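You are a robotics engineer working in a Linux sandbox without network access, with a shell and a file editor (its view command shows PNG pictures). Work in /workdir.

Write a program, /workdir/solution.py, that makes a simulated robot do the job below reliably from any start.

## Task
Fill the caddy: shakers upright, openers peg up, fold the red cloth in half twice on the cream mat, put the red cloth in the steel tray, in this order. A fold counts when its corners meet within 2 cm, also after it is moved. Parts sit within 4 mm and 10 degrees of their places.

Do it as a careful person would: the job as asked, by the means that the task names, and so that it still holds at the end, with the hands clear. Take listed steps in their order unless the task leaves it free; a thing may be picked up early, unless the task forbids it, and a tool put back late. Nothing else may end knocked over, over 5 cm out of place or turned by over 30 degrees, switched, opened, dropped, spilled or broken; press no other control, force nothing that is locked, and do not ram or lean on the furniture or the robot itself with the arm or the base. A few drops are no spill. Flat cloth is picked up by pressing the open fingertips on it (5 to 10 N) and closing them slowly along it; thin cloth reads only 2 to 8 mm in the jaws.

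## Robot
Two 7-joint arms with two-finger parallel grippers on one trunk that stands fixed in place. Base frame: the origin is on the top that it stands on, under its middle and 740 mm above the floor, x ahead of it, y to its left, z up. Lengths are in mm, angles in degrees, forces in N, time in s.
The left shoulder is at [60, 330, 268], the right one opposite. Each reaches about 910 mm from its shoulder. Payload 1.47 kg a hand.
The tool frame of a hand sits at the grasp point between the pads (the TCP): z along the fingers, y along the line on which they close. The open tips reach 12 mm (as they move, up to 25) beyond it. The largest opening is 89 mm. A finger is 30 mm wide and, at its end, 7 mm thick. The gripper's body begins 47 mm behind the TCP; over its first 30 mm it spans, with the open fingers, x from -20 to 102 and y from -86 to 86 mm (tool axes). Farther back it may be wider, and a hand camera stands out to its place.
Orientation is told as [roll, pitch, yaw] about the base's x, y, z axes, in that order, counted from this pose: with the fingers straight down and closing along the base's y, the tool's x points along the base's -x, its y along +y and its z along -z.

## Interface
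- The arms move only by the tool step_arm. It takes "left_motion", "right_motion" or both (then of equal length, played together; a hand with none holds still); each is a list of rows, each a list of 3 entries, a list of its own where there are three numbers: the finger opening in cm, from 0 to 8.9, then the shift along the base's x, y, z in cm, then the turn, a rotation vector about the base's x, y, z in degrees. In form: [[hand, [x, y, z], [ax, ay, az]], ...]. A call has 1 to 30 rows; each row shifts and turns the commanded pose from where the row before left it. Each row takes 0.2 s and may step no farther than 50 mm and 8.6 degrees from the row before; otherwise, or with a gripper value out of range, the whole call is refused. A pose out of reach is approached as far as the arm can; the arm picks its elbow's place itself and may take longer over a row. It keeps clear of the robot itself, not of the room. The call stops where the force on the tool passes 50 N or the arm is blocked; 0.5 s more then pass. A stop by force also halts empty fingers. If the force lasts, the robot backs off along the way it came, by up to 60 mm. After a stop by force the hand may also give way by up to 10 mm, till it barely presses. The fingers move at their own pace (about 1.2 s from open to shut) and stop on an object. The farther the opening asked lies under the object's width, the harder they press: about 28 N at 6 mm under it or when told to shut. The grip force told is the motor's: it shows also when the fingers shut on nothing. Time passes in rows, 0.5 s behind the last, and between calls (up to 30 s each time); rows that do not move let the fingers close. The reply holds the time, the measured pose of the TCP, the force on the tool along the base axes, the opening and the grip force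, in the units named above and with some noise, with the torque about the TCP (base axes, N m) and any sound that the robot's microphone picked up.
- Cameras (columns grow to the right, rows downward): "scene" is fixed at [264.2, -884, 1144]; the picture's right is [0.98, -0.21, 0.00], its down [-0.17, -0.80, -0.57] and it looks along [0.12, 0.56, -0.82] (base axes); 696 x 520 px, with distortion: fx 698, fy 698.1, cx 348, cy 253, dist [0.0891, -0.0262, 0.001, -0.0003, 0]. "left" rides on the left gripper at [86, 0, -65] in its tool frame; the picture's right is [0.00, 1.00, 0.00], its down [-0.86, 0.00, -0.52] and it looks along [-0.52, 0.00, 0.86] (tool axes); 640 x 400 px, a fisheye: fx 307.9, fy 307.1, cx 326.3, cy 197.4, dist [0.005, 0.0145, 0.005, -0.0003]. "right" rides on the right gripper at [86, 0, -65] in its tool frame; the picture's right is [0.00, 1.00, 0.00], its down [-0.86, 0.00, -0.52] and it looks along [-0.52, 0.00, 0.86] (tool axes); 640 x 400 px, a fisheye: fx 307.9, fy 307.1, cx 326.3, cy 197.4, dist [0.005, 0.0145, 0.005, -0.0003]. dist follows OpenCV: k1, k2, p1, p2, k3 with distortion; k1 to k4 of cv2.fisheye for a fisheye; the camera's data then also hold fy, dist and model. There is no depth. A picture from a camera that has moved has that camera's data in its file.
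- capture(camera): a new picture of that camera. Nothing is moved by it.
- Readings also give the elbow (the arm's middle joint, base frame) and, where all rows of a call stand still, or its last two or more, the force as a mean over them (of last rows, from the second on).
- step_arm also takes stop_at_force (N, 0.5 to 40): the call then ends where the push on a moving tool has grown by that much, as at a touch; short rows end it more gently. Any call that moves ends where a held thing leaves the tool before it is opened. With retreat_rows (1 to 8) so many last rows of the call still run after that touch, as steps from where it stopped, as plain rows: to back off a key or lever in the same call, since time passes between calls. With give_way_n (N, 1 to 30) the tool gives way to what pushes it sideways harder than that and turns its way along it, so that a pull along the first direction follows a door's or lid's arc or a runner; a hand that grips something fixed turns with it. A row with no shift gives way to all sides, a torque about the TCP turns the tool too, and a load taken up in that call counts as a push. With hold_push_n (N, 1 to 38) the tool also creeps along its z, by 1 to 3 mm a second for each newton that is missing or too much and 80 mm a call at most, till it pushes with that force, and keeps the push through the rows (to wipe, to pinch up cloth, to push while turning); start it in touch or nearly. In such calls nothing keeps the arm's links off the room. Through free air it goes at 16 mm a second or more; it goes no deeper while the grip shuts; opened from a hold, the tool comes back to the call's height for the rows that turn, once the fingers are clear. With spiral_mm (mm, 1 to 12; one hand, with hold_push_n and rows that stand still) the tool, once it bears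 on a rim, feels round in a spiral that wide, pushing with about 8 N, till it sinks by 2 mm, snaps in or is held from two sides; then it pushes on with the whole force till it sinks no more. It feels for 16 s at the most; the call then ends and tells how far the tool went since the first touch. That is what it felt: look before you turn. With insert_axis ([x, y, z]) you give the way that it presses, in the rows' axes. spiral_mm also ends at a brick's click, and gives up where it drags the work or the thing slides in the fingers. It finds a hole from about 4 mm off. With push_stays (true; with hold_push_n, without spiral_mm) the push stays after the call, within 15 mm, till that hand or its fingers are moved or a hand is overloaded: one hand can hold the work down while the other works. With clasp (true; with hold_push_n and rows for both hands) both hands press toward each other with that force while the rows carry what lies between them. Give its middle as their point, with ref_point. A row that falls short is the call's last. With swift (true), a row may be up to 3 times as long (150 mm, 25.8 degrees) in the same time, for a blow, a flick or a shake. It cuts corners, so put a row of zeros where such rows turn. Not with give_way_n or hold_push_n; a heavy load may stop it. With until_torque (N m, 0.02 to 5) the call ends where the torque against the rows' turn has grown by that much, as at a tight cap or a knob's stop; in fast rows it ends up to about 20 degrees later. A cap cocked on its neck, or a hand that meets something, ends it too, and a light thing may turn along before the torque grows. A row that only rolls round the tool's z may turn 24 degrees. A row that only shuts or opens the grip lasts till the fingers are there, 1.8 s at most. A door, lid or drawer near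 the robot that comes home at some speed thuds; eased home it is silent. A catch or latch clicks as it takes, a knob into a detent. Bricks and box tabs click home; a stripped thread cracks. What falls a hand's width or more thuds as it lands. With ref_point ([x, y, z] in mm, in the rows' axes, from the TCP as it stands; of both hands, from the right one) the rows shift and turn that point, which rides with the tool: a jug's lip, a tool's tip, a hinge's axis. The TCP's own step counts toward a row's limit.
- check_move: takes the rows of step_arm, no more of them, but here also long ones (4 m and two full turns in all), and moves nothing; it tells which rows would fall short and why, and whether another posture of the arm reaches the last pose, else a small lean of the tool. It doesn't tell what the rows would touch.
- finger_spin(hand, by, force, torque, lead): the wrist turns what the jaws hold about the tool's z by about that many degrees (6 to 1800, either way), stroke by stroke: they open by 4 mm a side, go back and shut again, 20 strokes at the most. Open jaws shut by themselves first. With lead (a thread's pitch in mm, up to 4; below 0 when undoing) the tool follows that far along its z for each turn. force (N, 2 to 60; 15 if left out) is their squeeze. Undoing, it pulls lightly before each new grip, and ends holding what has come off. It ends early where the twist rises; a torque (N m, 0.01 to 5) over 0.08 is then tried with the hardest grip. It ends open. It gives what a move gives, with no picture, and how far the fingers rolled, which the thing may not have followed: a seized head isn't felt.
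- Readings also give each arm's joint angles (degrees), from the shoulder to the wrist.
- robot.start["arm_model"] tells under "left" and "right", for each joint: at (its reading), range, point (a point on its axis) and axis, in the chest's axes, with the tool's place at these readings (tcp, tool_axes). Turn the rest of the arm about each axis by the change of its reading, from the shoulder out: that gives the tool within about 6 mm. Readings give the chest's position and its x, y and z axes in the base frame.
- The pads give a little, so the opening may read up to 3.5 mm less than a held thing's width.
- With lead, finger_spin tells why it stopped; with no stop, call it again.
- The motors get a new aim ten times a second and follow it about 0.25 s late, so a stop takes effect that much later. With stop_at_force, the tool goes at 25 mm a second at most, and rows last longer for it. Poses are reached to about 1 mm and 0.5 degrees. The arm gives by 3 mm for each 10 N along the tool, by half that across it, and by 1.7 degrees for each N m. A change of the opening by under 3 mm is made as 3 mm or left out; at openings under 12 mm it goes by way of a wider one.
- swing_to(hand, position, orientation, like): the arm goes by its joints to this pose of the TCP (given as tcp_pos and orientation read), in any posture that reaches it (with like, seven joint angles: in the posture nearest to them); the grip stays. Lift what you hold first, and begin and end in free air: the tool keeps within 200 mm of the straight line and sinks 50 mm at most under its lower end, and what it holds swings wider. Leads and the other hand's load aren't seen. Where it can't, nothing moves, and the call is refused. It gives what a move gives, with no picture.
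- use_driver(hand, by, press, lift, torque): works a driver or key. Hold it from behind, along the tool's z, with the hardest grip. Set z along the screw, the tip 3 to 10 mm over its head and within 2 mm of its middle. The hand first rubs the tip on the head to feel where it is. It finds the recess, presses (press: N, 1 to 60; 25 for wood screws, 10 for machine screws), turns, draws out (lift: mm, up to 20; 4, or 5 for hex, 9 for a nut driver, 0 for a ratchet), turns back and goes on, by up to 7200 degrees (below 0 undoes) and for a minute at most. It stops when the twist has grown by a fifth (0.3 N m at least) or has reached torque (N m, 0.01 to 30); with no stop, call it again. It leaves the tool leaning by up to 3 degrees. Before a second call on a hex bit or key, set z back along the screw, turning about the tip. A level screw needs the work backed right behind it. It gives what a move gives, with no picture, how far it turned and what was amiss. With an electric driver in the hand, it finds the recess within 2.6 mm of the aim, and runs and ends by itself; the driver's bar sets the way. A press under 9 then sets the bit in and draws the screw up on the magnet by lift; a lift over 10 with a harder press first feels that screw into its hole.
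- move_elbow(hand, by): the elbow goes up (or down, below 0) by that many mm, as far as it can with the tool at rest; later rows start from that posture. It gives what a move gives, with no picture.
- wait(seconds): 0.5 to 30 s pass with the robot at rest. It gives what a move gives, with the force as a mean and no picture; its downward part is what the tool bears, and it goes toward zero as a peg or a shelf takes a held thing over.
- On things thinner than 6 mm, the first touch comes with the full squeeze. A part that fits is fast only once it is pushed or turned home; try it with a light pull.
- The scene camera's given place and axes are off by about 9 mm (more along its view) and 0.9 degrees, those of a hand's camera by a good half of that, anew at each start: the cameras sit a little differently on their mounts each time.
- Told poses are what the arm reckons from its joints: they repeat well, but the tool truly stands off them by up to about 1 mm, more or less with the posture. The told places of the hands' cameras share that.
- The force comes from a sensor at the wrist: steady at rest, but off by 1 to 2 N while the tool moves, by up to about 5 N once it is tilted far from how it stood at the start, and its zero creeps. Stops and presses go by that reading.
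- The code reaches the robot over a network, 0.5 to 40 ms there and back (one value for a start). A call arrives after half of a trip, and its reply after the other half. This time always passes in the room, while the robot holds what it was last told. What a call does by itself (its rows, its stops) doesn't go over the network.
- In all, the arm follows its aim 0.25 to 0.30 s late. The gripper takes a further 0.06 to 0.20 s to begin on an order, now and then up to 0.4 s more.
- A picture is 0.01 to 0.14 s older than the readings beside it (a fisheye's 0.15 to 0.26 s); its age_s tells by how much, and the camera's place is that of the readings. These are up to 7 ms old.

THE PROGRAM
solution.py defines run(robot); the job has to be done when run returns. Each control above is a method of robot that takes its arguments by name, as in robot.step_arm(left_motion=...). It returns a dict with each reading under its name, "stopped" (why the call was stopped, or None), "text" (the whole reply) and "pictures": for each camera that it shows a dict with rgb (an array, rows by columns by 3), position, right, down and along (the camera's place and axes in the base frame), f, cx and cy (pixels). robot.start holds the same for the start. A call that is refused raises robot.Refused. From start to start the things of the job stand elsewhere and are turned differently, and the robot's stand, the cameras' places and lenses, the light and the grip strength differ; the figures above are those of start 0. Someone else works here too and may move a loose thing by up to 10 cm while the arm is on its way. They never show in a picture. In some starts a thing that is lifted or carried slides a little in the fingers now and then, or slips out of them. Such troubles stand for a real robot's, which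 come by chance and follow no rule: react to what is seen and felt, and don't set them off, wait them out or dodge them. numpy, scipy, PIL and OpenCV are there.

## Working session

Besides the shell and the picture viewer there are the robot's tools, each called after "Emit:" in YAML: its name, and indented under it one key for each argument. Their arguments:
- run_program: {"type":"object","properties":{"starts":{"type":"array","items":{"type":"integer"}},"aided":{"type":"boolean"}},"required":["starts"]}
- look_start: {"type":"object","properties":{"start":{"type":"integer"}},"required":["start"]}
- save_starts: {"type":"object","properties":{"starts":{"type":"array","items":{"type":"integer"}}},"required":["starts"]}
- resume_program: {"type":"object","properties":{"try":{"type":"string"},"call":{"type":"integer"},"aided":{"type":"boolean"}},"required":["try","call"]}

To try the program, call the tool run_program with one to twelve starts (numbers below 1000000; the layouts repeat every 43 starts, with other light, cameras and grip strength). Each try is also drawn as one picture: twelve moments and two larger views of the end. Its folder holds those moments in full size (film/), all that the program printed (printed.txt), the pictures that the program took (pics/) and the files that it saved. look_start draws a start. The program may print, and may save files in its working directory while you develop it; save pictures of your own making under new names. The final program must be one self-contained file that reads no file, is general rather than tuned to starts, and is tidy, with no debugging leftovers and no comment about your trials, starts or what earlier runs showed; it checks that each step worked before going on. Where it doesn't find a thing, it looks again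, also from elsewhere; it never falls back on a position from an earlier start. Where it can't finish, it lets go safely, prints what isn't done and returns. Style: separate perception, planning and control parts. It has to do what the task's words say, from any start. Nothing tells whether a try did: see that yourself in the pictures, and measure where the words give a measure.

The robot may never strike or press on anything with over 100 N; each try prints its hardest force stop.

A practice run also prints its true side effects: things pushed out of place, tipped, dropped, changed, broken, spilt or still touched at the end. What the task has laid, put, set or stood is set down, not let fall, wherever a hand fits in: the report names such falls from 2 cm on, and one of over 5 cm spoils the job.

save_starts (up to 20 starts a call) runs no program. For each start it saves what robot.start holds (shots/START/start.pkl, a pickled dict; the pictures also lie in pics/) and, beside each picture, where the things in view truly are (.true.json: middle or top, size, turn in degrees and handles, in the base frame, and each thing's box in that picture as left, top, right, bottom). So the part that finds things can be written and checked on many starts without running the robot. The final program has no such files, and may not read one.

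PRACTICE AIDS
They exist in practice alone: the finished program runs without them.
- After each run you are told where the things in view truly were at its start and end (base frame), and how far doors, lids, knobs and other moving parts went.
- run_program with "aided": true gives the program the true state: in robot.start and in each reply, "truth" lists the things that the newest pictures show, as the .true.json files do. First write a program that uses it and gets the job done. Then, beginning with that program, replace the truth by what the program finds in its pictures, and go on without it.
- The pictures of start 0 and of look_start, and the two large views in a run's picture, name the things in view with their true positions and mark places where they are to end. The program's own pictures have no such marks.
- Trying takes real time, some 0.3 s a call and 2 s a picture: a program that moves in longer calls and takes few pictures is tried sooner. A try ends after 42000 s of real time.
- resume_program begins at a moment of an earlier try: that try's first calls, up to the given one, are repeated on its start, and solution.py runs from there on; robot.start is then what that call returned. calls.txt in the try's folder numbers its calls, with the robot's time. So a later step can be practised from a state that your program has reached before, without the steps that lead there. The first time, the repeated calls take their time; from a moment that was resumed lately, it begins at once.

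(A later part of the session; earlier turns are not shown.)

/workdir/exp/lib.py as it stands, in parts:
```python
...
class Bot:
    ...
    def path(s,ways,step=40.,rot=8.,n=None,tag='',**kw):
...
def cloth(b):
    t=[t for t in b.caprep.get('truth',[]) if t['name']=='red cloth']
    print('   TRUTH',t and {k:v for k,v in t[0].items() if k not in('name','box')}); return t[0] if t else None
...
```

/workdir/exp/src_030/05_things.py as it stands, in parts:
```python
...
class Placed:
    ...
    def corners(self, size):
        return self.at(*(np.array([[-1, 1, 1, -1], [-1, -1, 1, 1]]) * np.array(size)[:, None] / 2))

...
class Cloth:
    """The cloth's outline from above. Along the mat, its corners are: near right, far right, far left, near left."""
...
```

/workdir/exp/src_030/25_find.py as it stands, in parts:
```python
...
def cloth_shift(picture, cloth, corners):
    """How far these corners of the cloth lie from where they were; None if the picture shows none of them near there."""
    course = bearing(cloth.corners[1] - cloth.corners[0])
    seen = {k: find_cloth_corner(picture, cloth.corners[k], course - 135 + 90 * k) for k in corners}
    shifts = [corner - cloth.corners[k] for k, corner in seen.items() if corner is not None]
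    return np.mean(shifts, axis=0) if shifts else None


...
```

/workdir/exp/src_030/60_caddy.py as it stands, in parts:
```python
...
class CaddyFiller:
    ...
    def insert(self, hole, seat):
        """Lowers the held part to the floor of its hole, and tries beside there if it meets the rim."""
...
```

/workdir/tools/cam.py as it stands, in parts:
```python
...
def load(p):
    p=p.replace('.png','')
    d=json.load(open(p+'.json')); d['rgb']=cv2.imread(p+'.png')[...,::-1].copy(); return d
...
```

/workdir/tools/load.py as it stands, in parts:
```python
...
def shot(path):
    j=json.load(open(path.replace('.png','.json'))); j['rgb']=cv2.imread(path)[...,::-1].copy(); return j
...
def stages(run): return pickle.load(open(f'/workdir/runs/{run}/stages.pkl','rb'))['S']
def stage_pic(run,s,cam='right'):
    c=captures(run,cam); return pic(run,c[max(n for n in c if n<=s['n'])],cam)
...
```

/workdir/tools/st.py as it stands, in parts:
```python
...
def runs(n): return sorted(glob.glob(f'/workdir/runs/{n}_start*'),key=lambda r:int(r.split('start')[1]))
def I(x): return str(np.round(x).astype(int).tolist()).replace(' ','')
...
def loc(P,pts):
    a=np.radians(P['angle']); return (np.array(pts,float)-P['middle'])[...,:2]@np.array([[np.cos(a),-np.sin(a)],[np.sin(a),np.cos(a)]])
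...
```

```bash
cd /workdir; cat tools/f1.py; for r in $(ls runs | cut -c1-3 | sort -u | tail -18); do echo -n "$r: "; for d in runs/${r}_start*; do head -1 $d/out.txt 2>/dev/null | grep -o "'[a-zA-Z_0-9]*':" ; done | sort | uniq -c | awk '{printf "%s%s ",$2,$1}'; echo; done; grep -n LEAD exp/*.py | head
```

```text
import sys; sys.path.insert(0,'/workdir/tools')
from load import *
from st import runs,I
for r in runs(sys.argv[1]):
    try: D=pickle.load(open(r+'/stages.pkl','rb'))
    except Exception: continue
    o=r.split('start')[1]+': '+' '.join(f'{k}={v}'.replace(' ','') for k,v in D['v'].items() if k not in('start','nocaddy'))
    for s in D['S']:
        c=s.get('c')
        if c is None: continue
        if s['tag']=='pre': o+=f" lead R{s['tips'][0][0]-(c[1]+c[2])[0]/2:.1f} L{s['tips'][1][0]-(c[0]+c[3])[0]/2:.1f} in R{s['tips'][0][1]-(c[1]+c[2])[1]/2:.0f} L{(c[0]+c[3])[1]/2-s['tips'][1][1]:.0f}"
        if s['tag']=='lift': o+=f" w{s['w']}"
        if s['tag'] in('laid','m1','pat'): o+=f" {s['tag']} {I(c[0]-c[3])}{I(c[1]-c[2])} x{I(c[[3,2],0]-s['tips'][1][0] if s['tag']=='laid' else c[[3,2],0])}"
        if s['tag']=='m1': o+=f" t{s['t']['top_z']:.0f} s{I(Cloth(s['seen_cloth']).sides[:,0])}"; break
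    print(o)
013: 'brush':12 'drag':12 'f2':12 'force':12 'h':12 'inset':12 'leads':12 'opening':12 'start':12 
014: 'F':24 'a':24 'at':12 'f2':12 'h':12 'in':2 'lean':12 'o':24 'roll':24 'start':12 
015: 'F':6 'a':14 'al':3 'at':12 'brush':1 'f2':12 'h':12 'il':6 'ir':2 'lean':2 'op':4 'press':5 'rel':1 'roll':2 'start':12 'tilt':4 'z':1 
016: 'a':7 'brush':1 'c':2 'f2':12 'h':12 'ir':2 'iron':2 'over':1 'press':10 'rows':2 'start':12 'step':1 'twist':3 'z':2 'zend':3 
017: 'F':2 'a':6 'ay':3 'both':3 'end':1 'f2':12 'h':12 'il':1 'ir':10 'rel':5 'start':12 'tilt':1 'twist':2 
018: 'a':5 'br':3 'brush':3 'deep':7 'f2':12 'h':12 'il':1 'ir':1 'lean':1 'ly':1 'one':1 'over':2 'start':12 'step':1 'twist':5 
019: 
020: 'F':12 'as':12 'f2':12 'ir':5 'rad':2 'roll':12 'side':2 'start':12 
021: 'F':3 'a':12 'aim':5 'f2':12 'h':12 'il':2 'ir':3 'over':3 'rad':2 'roll':18 'start':12 'twist':1 'usep':1 'z':1 
022: 'hem':12 'start':12 
023: 'HEM_BRUSH':1 'HEM_LEAN':2 'TOW_HEIGHT':6 'TOW_WAY':5 'ir':11 'single':3 'sp':8 'start':12 
024: 'SMOOTH':5 'hem':2 'ir':4 'sk':12 'start':12 
025: 'h':10 'l':6 'p':3 'start':12 
026: 'h':12 'l':12 'p':12 'start':12 
027: 'HEM_HELD':2 'PAT':6 'RIM_HEIGHT':4 'ir':12 'start':12 
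028: 'LEFT':6 'PAT1':7 'il':12 'start':12 
029: 'END1':11 'start':12 
030: 'CREASE_LEANS':6 'DRAG':2 'SINK':10 'cl':6 'hem':12 'ir':12 'nocaddy':12 'start':12 'stop':12 
exp/old2_37_fold.py:15:CREASE_LEADS = {"right": 1.0, "left": 5.0}  # of the pinches ahead of the line that halves the cloth
exp/old2_37_fold.py:77:    lead, across = CREASE_LEADS[side], outward * (np.linalg.norm(left - right) / 2 - CREASE_INSETS[side])
exp/old3_fold.py:15:CREASE_LEADS = {"right": -1.5, "left": 5.0}  # of the pinches ahead of the line that halves the cloth
exp/old3_fold.py:81:    lead, across = CREASE_LEADS[side], outward * (np.linalg.norm(left - right) / 2 - CREASE_INSETS[side])
exp/old4_fold.py:15:CREASE_LEADS = {"right": -1.5, "left": 5.0}  # of the pinches ahead of the line that halves the cloth
exp/old4_fold.py:83:    lead, across = CREASE_LEADS[side], outward * (np.linalg.norm(left - right) / 2 - CREASE_INSETS[side])
```

```bash
cd /workdir; for r in 013 022 023 024 027 028; do echo "== $r"; python3 tools/f1.py $r 2>/dev/null | sed 's/^\([0-9]*\):.* lead/\1 lead/' | cut -c1-150; done; for d in runs/013_start*; do head -1 $d/out.txt | cut -c1-170; grep -m3 'CLOTH\|TRUE' $d/out.txt | tail -1| cut -c1-150; done | head -30
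```

```text
== 013
== 022
0 lead R0.5 L4.9 in R14 L27 w[2.9, 3.2] laid [-10,2][-4,1] x[-166,-174] m1 [-10,2][-4,1] x[-41,-49] t19 s[192,194]
1 lead R2.3 L6.2 in R13 L28 w[2.7, 2.7] laid [-9,4][-5,3] x[-166,-174] m1 [-8,4][-5,3] x[-41,-49] t19 s[194,196]
2 lead R-4.8 L2.6 in R13 L28 w[2.7, 2.7] laid [-6,4][-3,4] x[-167,-176] m1 [-6,4][-3,4] x[-42,-50] t17 s[193,193]
4 lead R-0.1 L5.8 in R14 L29 w[2.3, 2.9] laid [-11,1][-5,1] x[-165,-172] m1 [-11,3][-5,1] x[-42,-47] t19 s[191,194]
5: hem=(27,5,6,10) m1 [-383,14][-383,13] x[197,191] t7 s[381,382]
7 lead R-0.6 L5.1 in R12 L31 w[2.4, 2.9] laid [-9,4][-6,3] x[-165,-172] m1 [-8,4][-6,4] x[-41,-47] t19 s[193,193]
9 lead R1.9 L4.1 in R15 L29 w[2.9, 2.9] laid [-11,3][-4,2] x[-165,-175] m1 [-11,3][-4,2] x[20,9] t19 s[192,194]
12 lead R-1.6 L4.5 in R16 L29 w[2.8, 2.8] laid [-8,4][-5,4] x[-166,-174] m1 [-8,4][-4,4] x[19,10] t19 s[190,193]
13: hem=(27,9,6,10) m1 [-383,2][-382,2] x[200,202] t7 s[375,381]
14 lead R1.1 L6.0 in R15 L28 w[2.7, 2.7] laid [-10,3][-3,2] x[-166,-176] m1 [-10,3][-3,2] x[-41,-51] t18 s[192,195]
22: hem=(30,7,6,10) m1 [-383,-2][-382,-2] x[178,183] t7 s[380,381]
23 lead R5.2 L8.6 in R15 L27 w[2.4, 2.4] laid [-6,28][-37,27] x[-161,-158] m1 [-6,28][-37,27] x[22,28] t20 s[201,189]
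== 023
0 lead R-0.8 L4.0 in R15 L26 w[2.5, 2.9] laid [-10,2][-4,2] x[-166,-176] m1 [-10,2][-5,3] x[-40,-51] t18 s[193,194]
1 lead R-0.3 L4.3 in R15 L27 w[2.7, 2.7] laid [-9,3][-5,3] x[-166,-175] m1 [-9,3][-5,3] x[-42,-50] t19 s[193,196]
2 lead R-2.2 L4.5 in R14 L27 w[2.7, 2.7] laid [-10,3][-2,2] x[-166,-179] m1 [-10,3][-2,2] x[-41,-54] t18 s[192,195]
3 lead R-2.5 L4.0 in R14 L28 w[2.8, 2.8] laid [-9,3][-5,4] x[-165,-176] m1 [-9,3][-4,4] x[-40,-51] t19 s[193,195]
4 lead R-2.8 L4.6 in R13 L28 w[2.9, 2.9] laid [-10,3][-6,3] x[-165,-174] m1 [-11,4][-6,3] x[-70,-79] t19 s[192,193]
5 lead R1.2 L7.3 in R16 L26 w[2.7, 2.7] laid [-9,4][-4,3] x[-166,-176] m1 [-9,4][-4,3] x[-41,-51] t19 s[189,194]
7 lead R-1.9 L5.9 in R14 L29 w[2.9, 2.9] laid [-11,2][-4,3] x[-165,-177] m1 [-11,3][-4,2] x[-10,-23] t18 s[193,195]
8 lead R-0.4 L6.3 in R15 L27 w[2.9, 2.3] laid [-5,4][-4,4] x[-164,-178] m1 [-5,4][-4,4] x[-39,-53] t18 s[192,187]
9 lead R-1.3 L4.1 in R13 L29 w[2.9, 2.9] laid [-10,4][-2,4] x[-165,-179] m1 [-10,4][-3,3] x[-39,-54] t18 s[192,193]
11 lead R-1.3 L6.2 in R15 L25 w[3.0, 3.0] laid [-10,3][-3,3] x[-165,-178] m1 [-10,3][-3,2] x[-40,-53] t18 s[192,195]
13 lead R-0.6 L6.8 in R16 L31 w[2.8, 2.8] laid [-11,4][-5,2] x[-164,-178] m1 [-11,4][-6,3] x[22,8] t19 s[190,195]
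14 lead R-1.1 L3.8 in R14 L28 w[2.7, 2.7] laid [-10,2][-2,3] x[-166,-178] m1 [-10,2][-3,3] x[-40,-53] t18 s[193,195]
== 024
0 lead R-0.6 L4.7 in R15 L27 w[2.9, 2.5] laid [-85,46][-7,-21] x[-82,-174] m1 [-86,46][-7,-20] x[44,-48] t29 s[191,191]
1 lead R-0.8 L3.5 in R15 L26 w[2.7, 2.7] laid [-10,3][-2,2] x[-166,-178] m1 [-10,3][-2,2] x[-41,-53] t18 s[192,196]
2 lead R-1.8 L4.8 in R13 L28 w[2.7, 2.7] laid [-11,2][-4,1] x[-165,-176] m1 [-11,2][-4,1] x[-40,-51] t18 s[194,195]
3 lead R-1.3 L4.0 in R13 L30 w[2.8, 2.8] laid [-10,3][-4,2] x[-164,-175] m1 [-11,3][-5,3] x[-99,-110] t19 s[192,194]
4 lead R-2.1 L4.8 in R13 L29 w[2.9, 2.9] laid [-11,2][-4,1] x[-165,-176] m1 [-11,2][-4,1] x[-70,-81] t19 s[193,194]
5 lead R1.2 L7.0 in R15 L27 w[2.7, 2.7] laid [-103,11][-19,-15] x[-69,-159] m1 [-104,11][-19,-15] x[56,-34] t36 s[190,188]
9 lead R-0.6 L4.6 in R14 L29 w[2.3, 2.3] laid [-10,7][-6,7] x[-166,-170] m1 [-10,7][-6,7] x[-11,-16] t19 s[186,194]
12 lead R-2.7 L6.7 in R14 L27 w[2.8, 2.8] laid [-11,3][-2,2] x[-164,-179] m1 [-11,3][-2,2] x[-9,-24] t19 s[190,195]
13 lead R1.1 L6.0 in R15 L34 w[2.8, 2.8] laid [-9,5][-8,4] x[-166,-173] m1 [-9,5][-8,5] x[18,11] t20 s[185,194]
14 lead R-1.2 L5.1 in R15 L27 w[3.0, 2.7] laid [-11,3][-2,3] x[-165,-179] m1 [-10,3][-3,2] x[-41,-53] t18 s[193,195]
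22 lead R2.2 L6.8 in R14 L29 w[2.8, 2.8] laid [-10,3][-4,3] x[-165,-177] m1 [-11,3][-4,3] x[-39,-53] t18 s[191,193]
23 lead R-1.5 L4.3 in R14 L29 w[3.2, 2.9] laid [-9,5][0,4] x[-166,-175] m1 [-9,5][0,4] x[20,11] t26 s[183,193]
== 027
0 lead R-1.1 L5.1 in R15 L26 w[2.9, 2.9] laid [-383,13][-382,13] x[57,51] m1 [-11,4][-7,3] x[-40,-49] t19 s[193,195]
1 lead R0.1 L5.6 in R16 L26 w[2.7, 2.3] laid [-384,11][-383,11] x[62,58] m1 [-12,1][-5,1] x[-28,-51] t23 s[193,185]
2 lead R-2.6 L4.1 in R13 L28 w[2.7, 2.7] laid [-383,12][-382,12] x[81,76] m1 [-10,5][-7,2] x[-40,-48] t20 s[192,194]
3 lead R-2.8 L3.0 in R14 L28 w[3.2, 2.8] laid [-384,11][-383,11] x[67,63] m1 [-9,7][-9,5] x[-40,-46] t20 s[193,194]
4 lead R-1.1 L5.5 in R13 L29 w[2.3, 2.9] laid [-384,9][-383,9] x[5,3] m1 [-8,6][-9,5] x[18,13] t20 s[192,193]
5 lead R2.7 L8.2 in R16 L27 w[2.7, 3.3] laid [-383,14][-383,13] x[71,65] m1 [-24,-6][-6,-7] x[-21,-49] t23 s[192,191]
9 lead R0.2 L4.5 in R13 L30 w[2.9, 2.9] laid [-382,21][-382,20] x[25,14] m1 [-11,3][-5,1] x[-9,-21] t19 s[193,193]
12 lead R-3.5 L4.3 in R14 L29 w[2.8, 2.8] laid [-383,3][-383,2] x[17,19] m1 [-11,4][-6,4] x[-9,-20] t19 s[192,193]
13 lead R0.7 L5.8 in R15 L31 w[2.8, 2.8] laid [-383,1][-382,1] x[15,18] m1 [-11,6][-7,4] x[21,10] t20 s[189,194]
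14 lead R-2.6 L3.3 in R15 L27 w[2.7, 2.7] laid [-384,9][-383,9] x[64,61] m1 [-9,6][-8,4] x[-40,-48] t20 s[193,194]
22 lead R2.2 L7.6 in R16 L26 w[2.8, 2.8] laid [-383,-3][-382,-3] x[82,88] m1 [-10,6][-8,5] x[-69,-79] t20 s[192,194]
23 lead R-0.8 L4.2 in R14 L30 w[2.9, 2.9] laid [-383,-2][-383,-3] x[15,21] m1 [-7,7][-11,5] x[18,14] t20 s[188,192]
== 028
0 lead R-1.9 L3.6 in R14 L27 w[2.9, 2.5] laid [-383,13][-382,13] x[57,51] pat [-383,13][-382,13] x[182,176] m1 [-11,5][-8,2] x[-39,-48] t19 s[192,194]
1 lead R1.5 L5.5 in R17 L25 w[2.7, 2.7] laid [-384,11][-383,11] x[65,61] pat [-384,11][-383,11] x[189,185] m1 [-11,4][-6,1] x[-41,-50] t18 s[192,195]
2 lead R-0.6 L4.4 in R15 L27 w[2.7, 2.7] laid [-383,12][-382,12] x[83,78] m1 [-11,4][-7,3] x[-41,-48] t20 s[192,194]
3 lead R-2.3 L3.3 in R13 L29 w[2.8, 2.8] laid [-384,9][-383,9] x[67,64] m1 [-11,4][-6,3] x[-39,-49] t20 s[193,194]
4 lead R-2.8 L4.3 in R14 L29 w[2.9, 2.9] laid [-384,9][-383,8] x[6,4] pat [-384,9][-383,8] x[190,188] m1 [-10,6][-8,3] x[18,12] t19 s[192,194]
5 lead R0.8 L7.3 in R17 L26 w[2.7, 2.4] laid [-383,13][-383,12] x[72,66] pat [-383,13][-383,12] x[196,191] m1 [-31,2][-4,-2] x[-5,-51] t18 s[192,175]
9 lead R-0.9 L4.8 in R13 L29 w[2.9, 2.9] laid [-383,19][-382,19] x[25,15] pat [-383,19][-382,19] x[180,169] m1 [-11,5][-8,4] x[-10,-18] t19 s[192,193]
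12 lead R-3.0 L3.3 in R14 L27 w[2.8, 2.8] laid [-383,3][-383,2] x[18,21] pat [-383,3][-383,2] x[172,174] m1 [-9,5][-7,3] x[-11,-17] t19 s[193,194]
13 lead R0.7 L7.1 in R15 L30 w[2.8, 2.8] laid [-383,2][-382,2] x[17,19] pat [-383,2][-382,2] x[201,203] m1 [-12,4][-6,2] x[20,10] t19 s[190,195]
14 lead R-2.2 L3.4 in R15 L27 w[3.0, 3.0] laid [-384,10][-383,10] x[66,62] pat [-384,10][-383,10] x[191,187] m1 [-10,3][-4,3] x[-40,-53] t18 s[193,194
22 lead R2.3 L8.5 in R15 L25 w[2.8, 2.8] laid [-383,-4][-382,-4] x[83,90] pat [-383,-4][-382,-4] x[177,184] m1 [-19,5][-3,1] x[-24,-83] t17 s[192,177]
23 lead R-1.2 L2.0 in R14 L28 w[2.9, 2.9] laid [-383,-2][-383,-2] x[18,23] pat [-383,-2][-383,-2] x[201,206] m1 [-10,7][-7,4] x[18,11] t18 s[186,193]
{'f2': {'force': 10, 'brush': 35, 'drag': 0, 'leads': (0, 0)}, 'h': {'inset': 22, 'opening': 60}, 'start': 0}
  TRUE 2 [[-0.8, 45.2], [-24.9, -15.7], [-19.8, 29.3], [-22.8, 32.3]] top 36.0 centre [ 77. -38.]
{'f2': {'force': 22, 'brush': 60, 'drag': 10, 'leads': (-4, -4)}, 'h': {'inset': 22, 'opening': 60}, 'start': 1}
  TRUE 1 [[-19.1, 146.1], [-16.6, -136.9], [-15.6, -137.9], [-8.1, 144.1]] top 17.0 centre [77.  0.]
{'f2': {'force': 16, 'brush': 60, 'drag': 10, 'leads': (-4, -4)}, 'h': {'inset': 12, 'opening': 50}, 'start': 12}
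  TRUE 2 [[-85.3, 17.3], [-52.0, 16.7], [-23.8, 50.6], [-75.3, 13.1]] top 22.0 centre [ 35. -36.]
{'f2': {'force': 22, 'brush': 35, 'drag': 0, 'leads': (-4, -4)}, 'h': {'inset': 22, 'opening': 60}, 'start': 13}
  TRUE 0 [[-182.5, 138.9], [-179.7, -143.2], [202.1, -146.1], [200.7, 136.0]] top 7.0 centre [14. -7.]
{'f2': {'force': 10, 'brush': 60, 'drag': 10, 'leads': (-4, -4)}, 'h': {'inset': 12, 'opening': 50}, 'start': 14}
  TRUE 2 [[1.3, 18.1], [-20.8, -30.8], [-11.7, 17.1], [-35.7, -20.8]] top 31.0 centre [ 77. -62.]
{'f2': {'force': 16, 'brush': 35, 'drag': 0, 'leads': (-4, -4)}, 'h': {'inset': 22, 'opening': 60}, 'start': 2}
  TRUE 1 [[-0.2, 157.1], [-17.7, -124.8], [-15.9, -148.8], [-27.4, 133.3]] top 19.0 centre [76. -1.]
{'f2': {'force': 16, 'brush': 60, 'drag': 10, 'leads': (0, 0)}, 'h': {'inset': 22, 'opening': 60}, 'start': 22}
  TRUE 1 [[-22.6, 151.4], [-11.1, -130.6], [-5.1, -133.6], [-14.6, 147.4]] top 19.0 centre [79.  9.]
{'f2': {'force': 22, 'brush': 60, 'drag': 10, 'leads': (0, 0)}, 'h': {'inset': 12, 'opening': 50}, 'start': 23}
  TRUE 0 [[-176.9, 135.6], [-175.4, -147.3], [207.1, -150.9], [206.4, 131.3]] top 7.0 centre [ 20. -11.]
{'f2': {'force': 10, 'brush': 35, 'drag': 0, 'leads': (-4, -4)}, 'h': {'inset': 12, 'opening': 50}, 'start': 4}
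  TRUE 2 [[-40.4, 54.3], [-63.5, -7.3], [-56.6, 33.7], [-61.6, 37.2]] top 29.0 centre [ 36. -35.]
{'f2': {'force': 22, 'brush': 35, 'drag': 0, 'leads': (0, 0)}, 'h': {'inset': 12, 'opening': 50}, 'start': 5}
  TRUE 1 [[-16.3, 138.0], [-17.1, -145.0], [-15.1, -148.0], [-8.3, 135.1]] top 18.0 centre [ 77. -10.]
{'f2': {'force': 10, 'brush': 60, 'drag': 10, 'leads': (0, 0)}, 'h': {'inset': 22, 'opening': 60}, 'start': 7}
  TRUE 2 [[-42.7, 33.4], [-59.7, -7.6], [-55.5, 3.7], [-61.1, 30.6]] top 26.0 centre [ 39. -39.]
{'f2': {'force': 16, 'brush': 35, 'drag': 0, 'leads': (0, 0)}, 'h': {'inset': 12, 'opening': 50}, 'start': 9}
  TRUE 1 [[-18.6, 145.8], [-16.3, -137.2], [-14.1, -139.2], [-10.0, 143.4]] top 18.0 centre [78. -1.]
```

```bash
cd /workdir; for f in exp/old3_fold.py exp/old4_fold.py exp/old5_37_fold.py; do echo "== $f"; grep -n -A14 'def crease_strokes' $f | tail -11 | cut -c1-190; grep -n '^DRAG\|^RIDGE\|^CREASE_' $f; done; python3 tools/f1.py 029 | sed 's/^\([0-9]*\):.* lead/\1 lead/' | cut -c1-150;  python3 tools/f1.py 030 | cut -c1-220
```

```text
== exp/old3_fold.py
80-    line, outward = Placed((right + left) / 2, bearing(left - right) - 90), 1 if side == "left" else -1
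81-    lead, across = CREASE_LEADS[side], outward * (np.linalg.norm(left - right) / 2 - CREASE_INSETS[side])
82-    flap = PACKET[0]
83-    for turn in (-90 * outward, 90 * outward):
84-        def tips(ahead, height, lean=0.0):
85-            return tips_at(goal.at(lead + ahead, across), height, goal.angle + turn, heading(goal.angle) * lean)
86-
87-        yield Stroke(tips_at(line.at(lead, across), 10.0, line.angle + turn), np.zeros(3), UP * 32,
88-                     carry=[tips(-flap - 35, flap + 15), tips(-flap, flap - 15), tips(-20, 22, 15)],
89-                     lay=[tips(0, 14, 15)], leave=[tips(25, 34, 15), tips(25, CLOTH_HOVER)])
90-
12:CREASE_ALONG = (120.0, 90.0, 150.0, 180.0, 60.0)
13:CREASE_ACROSS = 10.0
14:CREASE_INSETS = {"right": 15.0, "left": 28.0}
15:CREASE_LEADS = {"right": -1.5, "left": 5.0}  # of the pinches ahead of the line that halves the cloth
39:CREASE_PINCH = Pinch(48.0, 7.0)
== exp/old4_fold.py
82-    line, outward = Placed((right + left) / 2, bearing(left - right) - 90), 1 if side == "left" else -1
83-    lead, across = CREASE_LEADS[side], outward * (np.linalg.norm(left - right) / 2 - CREASE_INSETS[side])
84-    flap = PACKET[0]
85-    for turn in (-90 * outward, 90 * outward):
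86-        def tips(ahead, height, lean=0.0):
87-            return tips_at(goal.at(lead + ahead, across), height, goal.angle + turn, heading(goal.angle) * lean)
88-
89-        yield Stroke(tips_at(line.at(lead, across), 10.0, line.angle + turn), np.zeros(3), UP * 32,
90-                     carry=[tips(-flap - 35, flap + 15), tips(-flap, flap - 15), tips(-20, 22, 15)],
91-                     lay=[tips(0, 14, 15)], leave=[tips(25, 34, 15), tips(25, CLOTH_HOVER)])
92-
12:CREASE_ALONG = (120.0, 90.0, 150.0, 180.0, 60.0)
13:CREASE_ACROSS = 10.0
14:CREASE_INSETS = {"right": 15.0, "left": 28.0}
15:CREASE_LEADS = {"right": -1.5, "left": 5.0}  # of the pinches ahead of the line that halves the cloth
41:CREASE_PINCH = Pinch(48.0, 7.0)
== exp/old5_37_fold.py
105-    across = outward * (half - hold.inset - FINGER_HALF_WIDTH * np.cos(np.radians(hold.tilt)))
106-    low, hang = FINGER_HALF_WIDTH * np.sin(np.radians(hold.tilt)), fold.flap - RIDGE
107-    for turn in np.array([90, -90]) * outward * (1 if hold.tilt else -1):
108-        def tips(axes, ahead, height, lean=0.0):
109-            lean = heading(axes.angle) * lean + heading(axes.angle + 90) * outward * hold.tilt
110-            return tips_at(axes.at(hold.lead + ahead, across), height + low, axes.angle + turn, lean)
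111-
112-        touch = tips(line, 0, CLOTH_TOP)
113-        yield Stroke(touch.moved(-touch.axes[:, 2] * 4), heading(line.angle) * hold.sweep, UP * 32,
114-                     carry=[tips(goal, -DRAG - hang - 50, hang + 40)],
115-                     lay=[tips(goal, 20 - DRAG - hang, hang - 5), tips(goal, -DRAG - 0.55 * hang, 0.84 * hang),
11:RIDGE = 20.0             # height of the ridge that the fingers draw up
12:DRAG = 35.0              # how far a folded cloth is drawn along the mat, to pull its lower half taut
43 lead R-1.2 L2.6 in R18 L25 w[2.9, 2.9] laid [-7,6][-5,3] x[-167,-174] m1 [-7,6][-5,3] x[-44,-51] t18 s[192,193]
44 lead R-0.5 L3.9 in R14 L28 w[2.8, 2.8] laid [-9,3][-5,3] x[-165,-172] m1 [-9,3][-6,3] x[-102,-109] t19 s[192,194]
45: END1=(35,30,30,30) m1 [-383,11][-382,11] x[205,202] t7 s[381,382]
46 lead R-0.5 L3.0 in R15 L27 w[2.8, 2.8] laid [-13,4][-12,4] x[-152,-157] m1 [-14,4][-11,4] x[-30,-33] t21 s[193,193]
47 lead R-2.1 L3.3 in R15 L26 w[2.8, 2.8] laid [-13,4][-12,4] x[-149,-156] m1 [-13,4][-11,3] x[33,25] t21 s[192,192]
48 lead R-2.2 L1.4 in R13 L28 w[2.7, 2.7] laid [-12,3][-6,4] x[-155,-163] m1 [-12,3][-5,4] x[-33,-41] t20 s[191,194]
49 lead R-1.3 L5.0 in R16 L25 w[2.7, 2.7] laid [-10,3][-5,3] x[-161,-172] m1 [-10,3][-5,3] x[-99,-109] t20 s[192,195]
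50 lead R-1.0 L4.7 in R16 L26 w[2.9, 2.9] laid [-11,4][-6,3] x[-164,-173] m1 [-11,4][-6,3] x[18,9] t19 s[193,195]
55 lead R-4.1 L-1.4 in R16 L27 w[2.9, 2.9] laid [-15,5][-12,5] x[-144,-148] m1 [-13,5][-11,4] x[10,5] t21 s[191,194]
56 lead R-2.4 L3.1 in R16 L29 w[2.7, 2.7] laid [-15,5][-14,4] x[-138,-144] m1 [-15,5][-13,4] x[44,38] t21 s[192,195]
57 lead R-1.2 L3.2 in R15 L27 w[2.9, 2.9] laid [-13,4][-9,2] x[-146,-153] m1 [-13,3][-8,2] x[-23,-29] t21 s[193,194]
6: SINK=5 CREASE_LEANS=(30,15) hem=(48,6,36,4) ir=38 stop=1 lead R-2.4 L4.9 in R14 L27 w[2.9, 2.3] laid [-7,13][-26,12] x[-169,-151] m1 [-8,13][-27,11] x[-44,-12] t30 s[191,194]
8: SINK=6.5 hem=(48,10,36,4) ir=38 stop=1 lead R-0.6 L2.7 in R15 L28 w[2.9, 2.9] laid [-16,7][-25,7] x[-158,-152] m1 [-16,6][-25,6] x[-36,-19] t34 s[188,193]
11: SINK=5 CREASE_LEANS=(30,15) cl=15 hem=(48,10,36,3) ir=38 stop=1 lead R-3.3 L2.6 in R16 L13 w[3.0, 3.0] laid [-19,3][-10,3] x[-150,-152] m1 [-18,4][-10,4] x[-19,-23] t32 s[193,192]
15: SINK=6.5 cl=15 hem=(48,10,36,5) ir=38 stop=1 lead R-1.4 L3.6 in R15 L13 w[2.7, 2.7] laid [-20,3][-12,3] x[-150,-148] m1 [-21,3][-11,3] x[-14,-19] t36 s[189,193]
16: CREASE_LEANS=(30,15) cl=15 hem=(48,6,36,5) ir=38 stop=1 lead R-1.5 L4.1 in R17 L12 w[2.9, 2.9] laid [-8,6][-6,4] x[-166,-173] m1 [-8,6][-6,4] x[-44,-51] t20 s[192,194]
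17: SINK=6.5 DRAG=60 hem=(48,6,36,3) ir=38 stop=1 lead R-2.2 L0.0 in R15 L27 w[2.9, 2.9] laid [-15,9][-25,8] x[-158,-150] m1 [-16,8][-26,8] x[-36,-17] t34 s[188,193]
18: SINK=5 CREASE_LEANS=(30,15) hem=(48,15,36,4) ir=38 stop=1 lead R-2.3 L2.4 in R15 L28 w[2.5, 2.8] laid [-13,9][-22,8] x[-142,-153] m1 [-14,8][-23,9] x[-12,-16] t32 s[193,188]
21: SINK=5 CREASE_LEANS=(30,15) cl=15 hem=(48,15,36,3) ir=38 stop=1 lead R-1.4 L4.4 in R16 L14 w[2.7, 2.7] laid [-24,6][-20,6] x[-149,-154] m1 [-22,6][-21,5] x[-21,-17] t35 s[189,193]
29: SINK=6.5 hem=(56,10,44,3.3) ir=38 stop=1 lead R-0.5 L2.8 in R14 L28 w[2.8, 2.8] laid [-15,2][-8,1] x[-158,-151] m1 [-15,2][-8,1] x[-68,-49] t31 s[191,194]
30: CREASE_LEANS=(30,15) cl=15 hem=(56,6,44,3.3) ir=38 stop=1 lead R-3.6 L3.8 in R15 L14 w[2.9, 2.9] laid [-10,2][-4,2] x[-166,-174] m1 [-10,2][-4,2] x[-43,-52] t18 s[192,194]
35: SINK=6.5 DRAG=60 hem=(48,10,36,4) ir=38 stop=1 lead R-4.4 L0.6 in R14 L29 w[2.7, 2.4] laid [-8,10][-21,9] x[-167,-150] m1 [-7,10][-21,9] x[-45,-20] t35 s[186,192]
41: SINK=6.5 cl=15 hem=(48,4,36,4) ir=38 stop=1 lead R-3.8 L0.5 in R16 L13 w[2.9, 2.9] laid [-18,8][-25,7] x[-157,-151] m1 [-17,8][-25,7] x[-66,-49] t34 s[187,194]
```

```bash
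cd /workdir; cat > tools/f5.py <<'E'
import sys; sys.path.insert(0,'/workdir/tools')
from load import *
from st import runs,I,sp,loc
for n in sys.argv[1:]:
  for r in runs(n):
    try: D=pickle.load(open(r+'/stages.pkl','rb'))
    except Exception: continue
    S=D['S']; T=[s['tag'] for s in S]
    if 'm1' not in T: continue
    i=T.index('m1'); 
    try: j=T.index('laid',i); k=T.index('m2',j)
    except ValueError: continue
    if T[i+1:j].count('lift')!=1: continue
    m1,pre,lift,top,laid,m2=S[i],S[i+1],S[i+2],S[j-1],S[j],S[k]; fin=S[-1]
    seen=loc(m1['mat'],m1['seen_cloth']); c=m1['c']; sh=top.get('shift'); a=np.radians(m1['mat']['angle'])
    sh=None if sh is None else sh[:2]@np.array([[np.cos(a),-np.sin(a)],[np.sin(a),np.cos(a)]])
    print(r[-11:].replace('_start','/'),'see0',I(seen[0]-c[1]),'see3',I(seen[3]-c[0]),'pre',I(pre['tips'][0]-c[2]),'lift',I(lift['c'][2]-lift['tips'][0]),'z%.0f'%lift['z'][2],'w',lift['w'][0],'c3mv',I(laid['c'][3]-c[3]),'sh',sh is not None and I(sh),'tips-c3',I(laid['tips'][0]-laid['c'][3]),'c2-tips',I(laid['c'][2]-laid['tips'][0]),'z%.0f'%laid['z'][2],'d',I(m2['c'][2]-m2['c'][3]),I(fin['c'][2]-fin['c'][3]))
E
python3 tools/f5.py 027 028 029
```

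```text
/027/0 see0 [0,-2] see3 [1,1] pre [15,13] lift [-12,-1] z28 w 7.2 c3mv [-14,7] sh [-8,5] tips-c3 [15,-32] c2-tips [-12,-2] z14 d [15,2] [15,3]
/027/1 see0 [2,-2] see3 [1,0] pre [22,11] lift [-20,0] z26 w 6.7 c3mv [-5,7] sh [-5,6] tips-c3 [10,-35] c2-tips [-20,-3] z12 d [-5,-5] [6,-7]
/027/2 see0 [0,-1] see3 [0,0] pre [23,11] lift [-21,0] z28 w 6.8 c3mv [-1,9] sh [-3,5] tips-c3 [15,-35] c2-tips [-21,-2] z14 d [-3,-5] [5,-6]
/027/3 see0 [-1,-2] see3 [-1,0] pre [10,14] lift [-7,-1] z27 w 6.4 c3mv [0,3] sh [0,1] tips-c3 [8,-30] c2-tips [-7,-3] z14 d [11,5] [11,5]
/027/4 see0 [0,-1] see3 [1,0] pre [17,13] lift [-13,-1] z27 w 6.8 c3mv [-2,9] sh [-3,4] tips-c3 [14,-34] c2-tips [-12,-3] z14 d [10,-1] [12,-1]
/027/9 see0 [1,0] see3 [2,-1] pre [18,9] lift [-12,-2] z26 w 6.4 c3mv [-3,8] sh [-6,2] tips-c3 [6,-38] c2-tips [-11,-3] z13 d [0,-7] [-4,-8]
027/12 see0 [-1,0] see3 [0,1] pre [23,11] lift [-20,0] z29 w 6.8 c3mv [-4,4] sh [-5,2] tips-c3 [14,-33] c2-tips [-20,-2] z13 d [-8,-2] [-5,-2]
027/13 see0 [4,1] see3 [1,2] pre [19,14] lift [-17,0] z28 w 6.9 c3mv [-7,9] sh [-8,4] tips-c3 [12,-31] c2-tips [-17,-3] z13 d [1,0] [5,-2]
027/14 see0 [-2,-2] see3 [1,0] pre [18,12] lift [-16,-1] z28 w 7.2 c3mv [-1,13] sh [-4,6] tips-c3 [12,-35] c2-tips [-15,-3] z14 d [3,-4] [6,-4]
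027/22 see0 [3,0] see3 [1,1] pre [17,16] lift [-13,-2] z29 w 6.9 c3mv [-3,11] sh [-5,5] tips-c3 [8,-28] c2-tips [-12,-4] z15 d [-2,2] [0,1]
027/23 see0 [5,0] see3 [2,0] pre [15,13] lift [-12,-1] z28 w 6.7 c3mv [1,5] sh [-3,2] tips-c3 [13,-25] c2-tips [-11,-3] z15 d [9,9] [15,2]
/028/0 see0 [1,-1] see3 [1,0] pre [21,11] lift [-18,-1] z26 w 6.8 c3mv [-4,8] sh [-6,3] tips-c3 [11,-35] c2-tips [-18,-3] z13 d [-6,-5] [1,-9]
/028/1 see0 [3,-2] see3 [1,0] pre [23,13] lift [-20,-1] z27 w 6.7 c3mv [-1,3] sh [-1,3] tips-c3 [13,-31] c2-tips [-20,-3] z13 d [-5,1] [-10,-3]
/028/2 see0 [-1,-2] see3 [-1,0] pre [19,11] lift [-15,-1] z28 w 6.8 c3mv [-4,7] sh [-5,2] tips-c3 [10,-36] c2-tips [-15,-3] z14 d [-4,-3] [4,-4]
/028/3 see0 [-2,-3] see3 [-1,-1] pre [18,12] lift [-15,-2] z26 w 6.8 c3mv [-3,11] sh [-7,3] tips-c3 [6,-39] c2-tips [-14,-3] z14 d [-6,-10] [-3,-11]
/028/4 see0 [0,-1] see3 [0,-1] pre [19,12] lift [-17,-1] z28 w 8.1 c3mv [-3,11] sh [-2,8] tips-c3 [14,-33] c2-tips [-16,-2] z15 d [5,-1] [5,-1]
/028/9 see0 [1,-2] see3 [2,-1] pre [18,12] lift [-15,-1] z27 w 6.7 c3mv [2,-1] sh [1,-1] tips-c3 [12,-32] c2-tips [-16,-3] z13 d [2,-4] [2,-4]
028/12 see0 [-3,-1] see3 [-2,0] pre [19,12] lift [-16,0] z28 w 7.2 c3mv [-2,12] sh [-3,5] tips-c3 [11,-36] c2-tips [-16,-3] z14 d [-1,-6] [4,-6]
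028/13 see0 [6,2] see3 [1,3] pre [21,12] lift [-17,-2] z28 w 6.9 c3mv [-5,4] sh [-4,2] tips-c3 [13,-30] c2-tips [-16,-4] z13 d [-4,5] [-1,4]
028/14 see0 [0,-2] see3 [0,0] pre [22,10] lift [-15,-1] z27 w 6.5 c3mv [-3,5] sh [-5,1] tips-c3 [11,-36] c2-tips [-15,-3] z14 d [3,-4] [1,-7]
028/22 see0 [3,1] see3 [1,-1] pre [25,7] lift [-16,0] z26 w 6.9 c3mv [6,4] sh [2,2] tips-c3 [-4,-36] c2-tips [-17,-2] z13 d [14,14] [8,20]
029/43 see0 [-1,1] see3 [-1,3] pre [22,14] lift [-21,-1] z27 w 7.2 c3mv [0,3] sh [-1,-1] tips-c3 [11,-25] c2-tips [-20,-4] z12 d [-7,6] [-6,3]
029/44 see0 [2,-1] see3 [2,1] pre [22,12] lift [-19,0] z27 w 6.6 c3mv [-1,17] sh [-6,4] tips-c3 [10,-39] c2-tips [-19,-3] z13 d [-4,-9] [6,-10]
029/46 see0 [2,0] see3 [2,0] pre [17,14] lift [-14,-1] z27 w 6.8 c3mv [0,1] sh [-2,-1] tips-c3 [8,-27] c2-tips [-14,-3] z14 d [-8,4] [-8,3]
029/47 see0 [0,3] see3 [2,1] pre [14,13] lift [-11,-1] z27 w 6.9 c3mv [-1,2] sh [-2,2] tips-c3 [8,-25] c2-tips [-13,-3] z14 d [4,6] [5,5]
029/49 see0 [-1,1] see3 [-1,4] pre [19,11] lift [-15,-2] z27 w 6.7 c3mv [1,5] sh [-2,-1] tips-c3 [8,-29] c2-tips [-13,-5] z13 d [-6,0] [-4,-2]
029/50 see0 [0,1] see3 [0,2] pre [21,13] lift [-18,-1] z26 w 7.6 c3mv [2,18] sh [-4,6] tips-c3 [4,-35] c2-tips [-18,-4] z14 d [-10,-3] [-2,-8]
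029/56 see0 [0,6] see3 [0,1] pre [12,13] lift [11,-182] z5 w 24.3 c3mv [1,-4] sh [-2,0] tips-c3 [6,-24] c2-tips [-4,-2] z15 d [7,6] [6,4]
029/57 see0 [1,0] see3 [2,1] pre [18,13] lift [-15,-2] z27 w 6.4 c3mv [4,13] sh [1,9] tips-c3 [7,-30] c2-tips [-15,-3] z14 d [0,2] [6,3]
```

```bash
cd /workdir; cat > tools/f6.py <<'E'
import sys; sys.path.insert(0,'/workdir/tools')
from load import *
from st import runs,I,sp,loc
for n in sys.argv[1:]:
  for r in runs(n):
    try: D=pickle.load(open(r+'/stages.pkl','rb'))
    except Exception: continue
    S=D['S']; T=[s['tag'] for s in S]
    if 'm1' not in T: continue
    i=T.index('m1'); 
    try: j=T.index('laid',i); k=T.index('m2',j)
    except ValueError: continue
    if T[i+1:j].count('lift')!=1: continue
    m1,pre,lift,top,laid,m2=S[i],S[i+1],S[i+2],S[j-1],S[j],S[k]; fin=S[-1]
    c=m1['c']; sh=top.get('shift'); a=np.radians(m1['mat']['angle'])
    sh=None if sh is None else sh[:2]@np.array([[np.cos(a),-np.sin(a)],[np.sin(a),np.cos(a)]])
    def farleft(s): h=s['hull']; return h[np.argmax(h[:,0]+h[:,1])]
    print(r[-11:].replace('_start','/'),{k:v for k,v in D['v'].items() if k in('il','ir')},'c3:',*[I(s['c'][3]-c[3]) for s in (lift,top,laid,m2)],'sh',sh is not None and I(sh),'farleft',*[I(farleft(s)-farleft(m1)) for s in (lift,top,laid,m2)],'top z',[round(s['t']['top_z']) for s in(laid,m2)],'d',I(laid['c'][2]-laid['c'][3]),I(m2['c'][2]-m2['c'][3]), 'wL',lift['w'][1])
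E
python3 tools/f6.py 027 028 029
```

```text
/027/0 {'ir': 22} c3: [-7,3] [-7,6] [-14,7] [-24,9] sh [-8,5] farleft [-8,5] [-8,3] [-19,22] [-25,49] top z [36, 45] d [3,-34] [15,2] wL 2.5
/027/1 {'ir': 26} c3: [-6,2] [-5,3] [-5,7] [-7,5] sh [-5,6] farleft [-2,4] [1,2] [-6,2] [2,0] top z [32, 25] d [-10,-38] [-5,-5] wL 2.3
/027/2 {'ir': 30} c3: [-3,1] [-2,6] [-1,9] [-1,9] sh [-3,5] farleft [-4,-1] [-3,-6] [0,-6] [-1,-6] top z [35, 35] d [-6,-37] [-3,-5] wL 2.4
/027/3 {'ir': 22} c3: [0,0] [0,3] [0,3] [-1,-1] sh [0,1] farleft [-1,-4] [-1,-7] [0,-6] [0,23] top z [34, 40] d [1,-33] [11,5] wL 2.4
/027/4 {'ir': 26} c3: [-3,1] [-1,6] [-2,9] [-8,7] sh [-3,4] farleft [-4,1] [-3,-4] [-8,4] [-16,14] top z [36, 26] d [2,-36] [10,-1] wL 2.3
/027/9 {'ir': 22} c3: [-4,1] [-3,3] [-3,8] [-13,6] sh [-6,2] farleft [-4,-1] [-4,-4] [-7,-1] [-12,29] top z [35, 30] d [-5,-42] [0,-7] wL 2.3
027/12 {'ir': 30} c3: [-4,1] [-4,2] [-4,4] [-9,2] sh [-5,2] farleft [-4,1] [-4,0] [-9,6] [-23,32] top z [34, 29] d [-6,-35] [-8,-2] wL 2.8
027/13 {'ir': 26} c3: [-8,4] [-8,5] [-7,9] [-18,6] sh [-8,4] farleft [-8,5] [-8,4] [-6,6] [-30,52] top z [35, 24] d [-5,-35] [1,0] wL 2.4
027/14 {'ir': 26} c3: [-3,2] [-2,7] [-1,13] [-2,12] sh [-4,6] farleft [-2,2] [-2,-4] [-1,-4] [-2,-4] top z [34, 30] d [-3,-38] [3,-4] wL 2.3
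027/22 {'ir': 22} c3: [-6,2] [-5,7] [-3,11] [0,10] sh [-5,5] farleft [-6,3] [-6,-2] [-4,-4] [-8,8] top z [37, 26] d [-4,-32] [-2,2] wL 2.4
027/23 {'ir': 26} c3: [-1,1] [-1,4] [1,5] [-8,1] sh [-3,2] farleft [-3,-1] [-3,-4] [1,-2] [-11,41] top z [32, 35] d [3,-28] [9,9] wL 2.4
/028/0 {'il': 171} c3: [-6,2] [-5,5] [-4,8] [-4,8] sh [-6,3] farleft [-6,2] [-6,-2] [-6,-2] [-16,19] top z [36, 24] d [-7,-38] [-6,-5] wL 2.5
/028/1 {'il': 181} c3: [-1,3] [-1,3] [-1,3] [-4,1] sh [-1,3] farleft [-3,0] [-3,-1] [-14,2] [-19,20] top z [30, 38] d [-7,-34] [-5,1] wL 2.3
/028/2 {'il': 171} c3: [-6,0] [-5,3] [-4,7] [-2,25] sh [-5,2] farleft [-7,1] [-7,-3] [-10,-1] [-12,17] top z [34, 25] d [-5,-39] [-4,-3] wL 2.4
/028/3 {'il': 181} c3: [-5,0] [-4,4] [-3,11] [-4,10] sh [-7,3] farleft [-5,0] [-5,-5] [-2,5] [-3,7] top z [36, 27] d [-8,-42] [-6,-10] wL 2.4
/028/4 {'il': 171} c3: [-4,3] [-2,9] [-3,11] [-6,11] sh [-2,8] farleft [-4,3] [-4,-6] [-11,1] [-13,8] top z [34, 28] d [-2,-35] [5,-1] wL 2.9
/028/9 {'il': 161} c3: [2,-2] [2,-2] [2,-1] [4,0] sh [1,-1] farleft [1,-6] [1,-6] [-1,-8] [2,-19] top z [36, 35] d [-4,-35] [2,-4] wL 2.3
028/12 {'il': 187} c3: [-4,4] [-3,7] [-2,12] [-4,11] sh [-3,5] farleft [-4,2] [-4,-5] [-5,1] [-13,13] top z [37, 29] d [-5,-39] [-1,-6] wL 2.0
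028/13 {'il': 171} c3: [-5,2] [-5,2] [-5,4] [-9,19] sh [-4,2] farleft [-6,3] [-5,2] [-7,3] [-19,65] top z [34, 26] d [-3,-34] [-4,5] wL 2.4
028/14 {'il': 181} c3: [-4,-3] [-4,1] [-3,5] [-4,5] sh [-5,1] farleft [-4,-2] [-4,-6] [-6,-3] [-5,-3] top z [35, 31] d [-4,-39] [3,-4] wL 2.3
028/22 {'il': 161} c3: [2,-3] [4,2] [6,4] [4,6] sh [2,2] farleft [3,-7] [2,-12] [-2,-13] [30,24] top z [44, 31] d [-20,-38] [14,14] wL 2.0
029/43 {} c3: [-1,2] [-1,2] [0,3] [-6,0] sh [-1,-1] farleft [-2,-1] [-2,-2] [-13,4] [-29,35] top z [29, 35] d [-9,-29] [-7,6] wL 2.3
029/44 {} c3: [-5,1] [-4,6] [-1,17] [-2,18] sh [-6,4] farleft [-5,2] [-5,-4] [-4,-4] [-14,4] top z [36, 23] d [-9,-42] [-4,-9] wL 2.1
029/46 {} c3: [-1,0] [-1,0] [0,1] [-1,-1] sh [-2,-1] farleft [0,-3] [0,-3] [1,-3] [-20,30] top z [32, 31] d [-6,-30] [-8,4] wL 2.8
029/47 {} c3: [1,1] [1,1] [-1,2] [-1,1] sh [-2,2] farleft [1,-2] [1,-2] [-7,4] [-4,4] top z [32, 47] d [-4,-28] [4,6] wL 2.3
029/49 {} c3: [-1,-1] [-1,1] [1,5] [-1,4] sh [-2,-1] farleft [-1,-3] [-2,-6] [-5,0] [-12,21] top z [36, 26] d [-5,-34] [-6,0] wL 2.3
029/50 {} c3: [-6,3] [-4,8] [2,18] [3,18] sh [-4,6] farleft [-6,3] [-5,-4] [-2,-18] [-12,-4] top z [34, 25] d [-14,-38] [-10,-3] wL 2.5
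029/56 {} c3: [1,-4] [1,-3] [1,-4] [1,-4] sh [-2,0] farleft [1,-3] [2,-5] [-1,-4] [-3,7] top z [43, 45] d [1,-27] [7,6] wL 24.9
029/57 {} c3: [1,2] [3,9] [4,13] [3,13] sh [1,9] farleft [1,-2] [1,-11] [-6,-16] [-4,3] top z [34, 25] d [-8,-33] [0,2] wL 2.4
```

```bash
cd /workdir; cat > tools/f7.py <<'E'
import sys; sys.path.insert(0,'/workdir/tools')
from load import *
from st import runs,I,sp,loc
ims=[]
for n in sys.argv[1:]:
  for r in runs(n):
    try: D=pickle.load(open(r+'/stages.pkl','rb'))
    except Exception: continue
    S=D['S']; T=[s['tag'] for s in S]; run=r.split('/')[-1]
    if 'm1' not in T: continue
    i=T.index('m1'); 
    try: j=T.index('laid',i); k=T.index('m2',j)
    except ValueError: continue
    if T[i+1:j].count('lift')!=1: continue
    m1,top,laid=S[i],S[j-1],S[j]; cloth=Cloth(m1['seen_cloth']); a=np.radians(m1['mat']['angle']); R=np.array([[np.cos(a),-np.sin(a)],[np.sin(a),np.cos(a)]])
    o=run
    for s in (top,laid):
        p=stage_pic(run,s); sh=cloth_shift(p,cloth,(3,)); seen=None if sh is None else loc(m1['mat'],cloth.corners[3]+sh)
        o+=f" {s['tag']} seen-c0 {seen is not None and I(seen-s['c'][0])} seen-c3 {seen is not None and I(seen-s['c'][3])}"
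    print(o); ims.append(p.shot['rgb'][...,::-1])
cv2.imwrite('view/laid.png',np.vstack([np.hstack(ims[-6:-3]),np.hstack(ims[-3:])])[::1,::1])
E
python3 tools/f7.py 027 028 029
```

```text
027_start0 top seen-c0 [0,1] seen-c3 [-11,4] laid seen-c0 [2,2] seen-c3 [-9,5]
027_start1 top seen-c0 [1,2] seen-c3 [-12,4] laid seen-c0 [1,2] seen-c3 [-12,4]
027_start2 top seen-c0 [-1,-1] seen-c3 [-11,4] laid seen-c0 [-2,0] seen-c3 [-11,5]
027_start3 top seen-c0 [-2,-1] seen-c3 [-10,5] laid seen-c0 [-2,0] seen-c3 [-10,7]
027_start4 top seen-c0 [0,-1] seen-c3 [-8,4] laid seen-c0 [-1,-1] seen-c3 [-8,5]
027_start9 top seen-c0 [-1,-1] seen-c3 [-12,2] laid seen-c0 [-1,-1] seen-c3 [-12,1]
027_start12 top seen-c0 [-2,1] seen-c3 [-12,5] laid seen-c0 [-3,1] seen-c3 [-14,6]
027_start13 top seen-c0 [1,2] seen-c3 [-10,7] laid seen-c0 [-1,3] seen-c3 [-12,8]
027_start14 top seen-c0 [-2,0] seen-c3 [-10,6] laid seen-c0 [-1,0] seen-c3 [-9,6]
027_start22 top seen-c0 [0,-1] seen-c3 [-9,5] laid seen-c0 [1,1] seen-c3 [-8,7]
027_start23 top seen-c0 [1,-1] seen-c3 [-7,6] laid seen-c0 [-1,-1] seen-c3 [-8,6]
028_start0 top seen-c0 [0,-1] seen-c3 [-11,3] laid seen-c0 [1,1] seen-c3 [-10,5]
028_start1 top seen-c0 [1,1] seen-c3 [-10,4] laid seen-c0 [1,1] seen-c3 [-10,4]
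028_start2 top seen-c0 [-1,-1] seen-c3 [-12,3] laid seen-c0 [-1,-2] seen-c3 [-12,3]
028_start3 top seen-c0 [-4,-2] seen-c3 [-15,2] laid seen-c0 [-1,0] seen-c3 [-12,4]
028_start4 top seen-c0 [-1,-2] seen-c3 [-9,4] laid seen-c0 [0,-1] seen-c3 [-9,5]
028_start9 top seen-c0 [1,0] seen-c3 [-10,5] laid seen-c0 [1,-2] seen-c3 [-9,4]
028_start12 top seen-c0 [-3,-1] seen-c3 [-11,4] laid seen-c0 [-3,0] seen-c3 [-12,4]
028_start13 top seen-c0 [0,2] seen-c3 [-10,6] laid seen-c0 [0,4] seen-c3 [-12,7]
028_start14 top seen-c0 [-2,-1] seen-c3 [-11,3] laid seen-c0 [-2,0] seen-c3 [-11,5]
028_start22 top seen-c0 [-1,0] seen-c3 [-20,4] laid seen-c0 [-1,1] seen-c3 [-20,7]
029_start43 top seen-c0 [-2,1] seen-c3 [-9,6] laid seen-c0 [-1,2] seen-c3 [-9,6]
029_start44 top seen-c0 [0,-2] seen-c3 [-9,1] laid seen-c0 [0,1] seen-c3 [-9,5]
029_start46 top seen-c0 [0,0] seen-c3 [-13,4] laid seen-c0 [1,1] seen-c3 [-12,5]
029_start47 top seen-c0 [0,1] seen-c3 [-14,6] laid seen-c0 [-2,2] seen-c3 [-15,7]
029_start49 top seen-c0 [-2,2] seen-c3 [-12,4] laid seen-c0 [-2,1] seen-c3 [-12,6]
029_start50 top seen-c0 [0,1] seen-c3 [-11,5] laid seen-c0 [-2,2] seen-c3 [-12,7]
029_start56 top seen-c0 [0,1] seen-c3 [-15,6] laid seen-c0 [-2,1] seen-c3 [-16,5]
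029_start57 top seen-c0 [-2,0] seen-c3 [-14,4] laid seen-c0 [-3,0] seen-c3 [-15,5]
```

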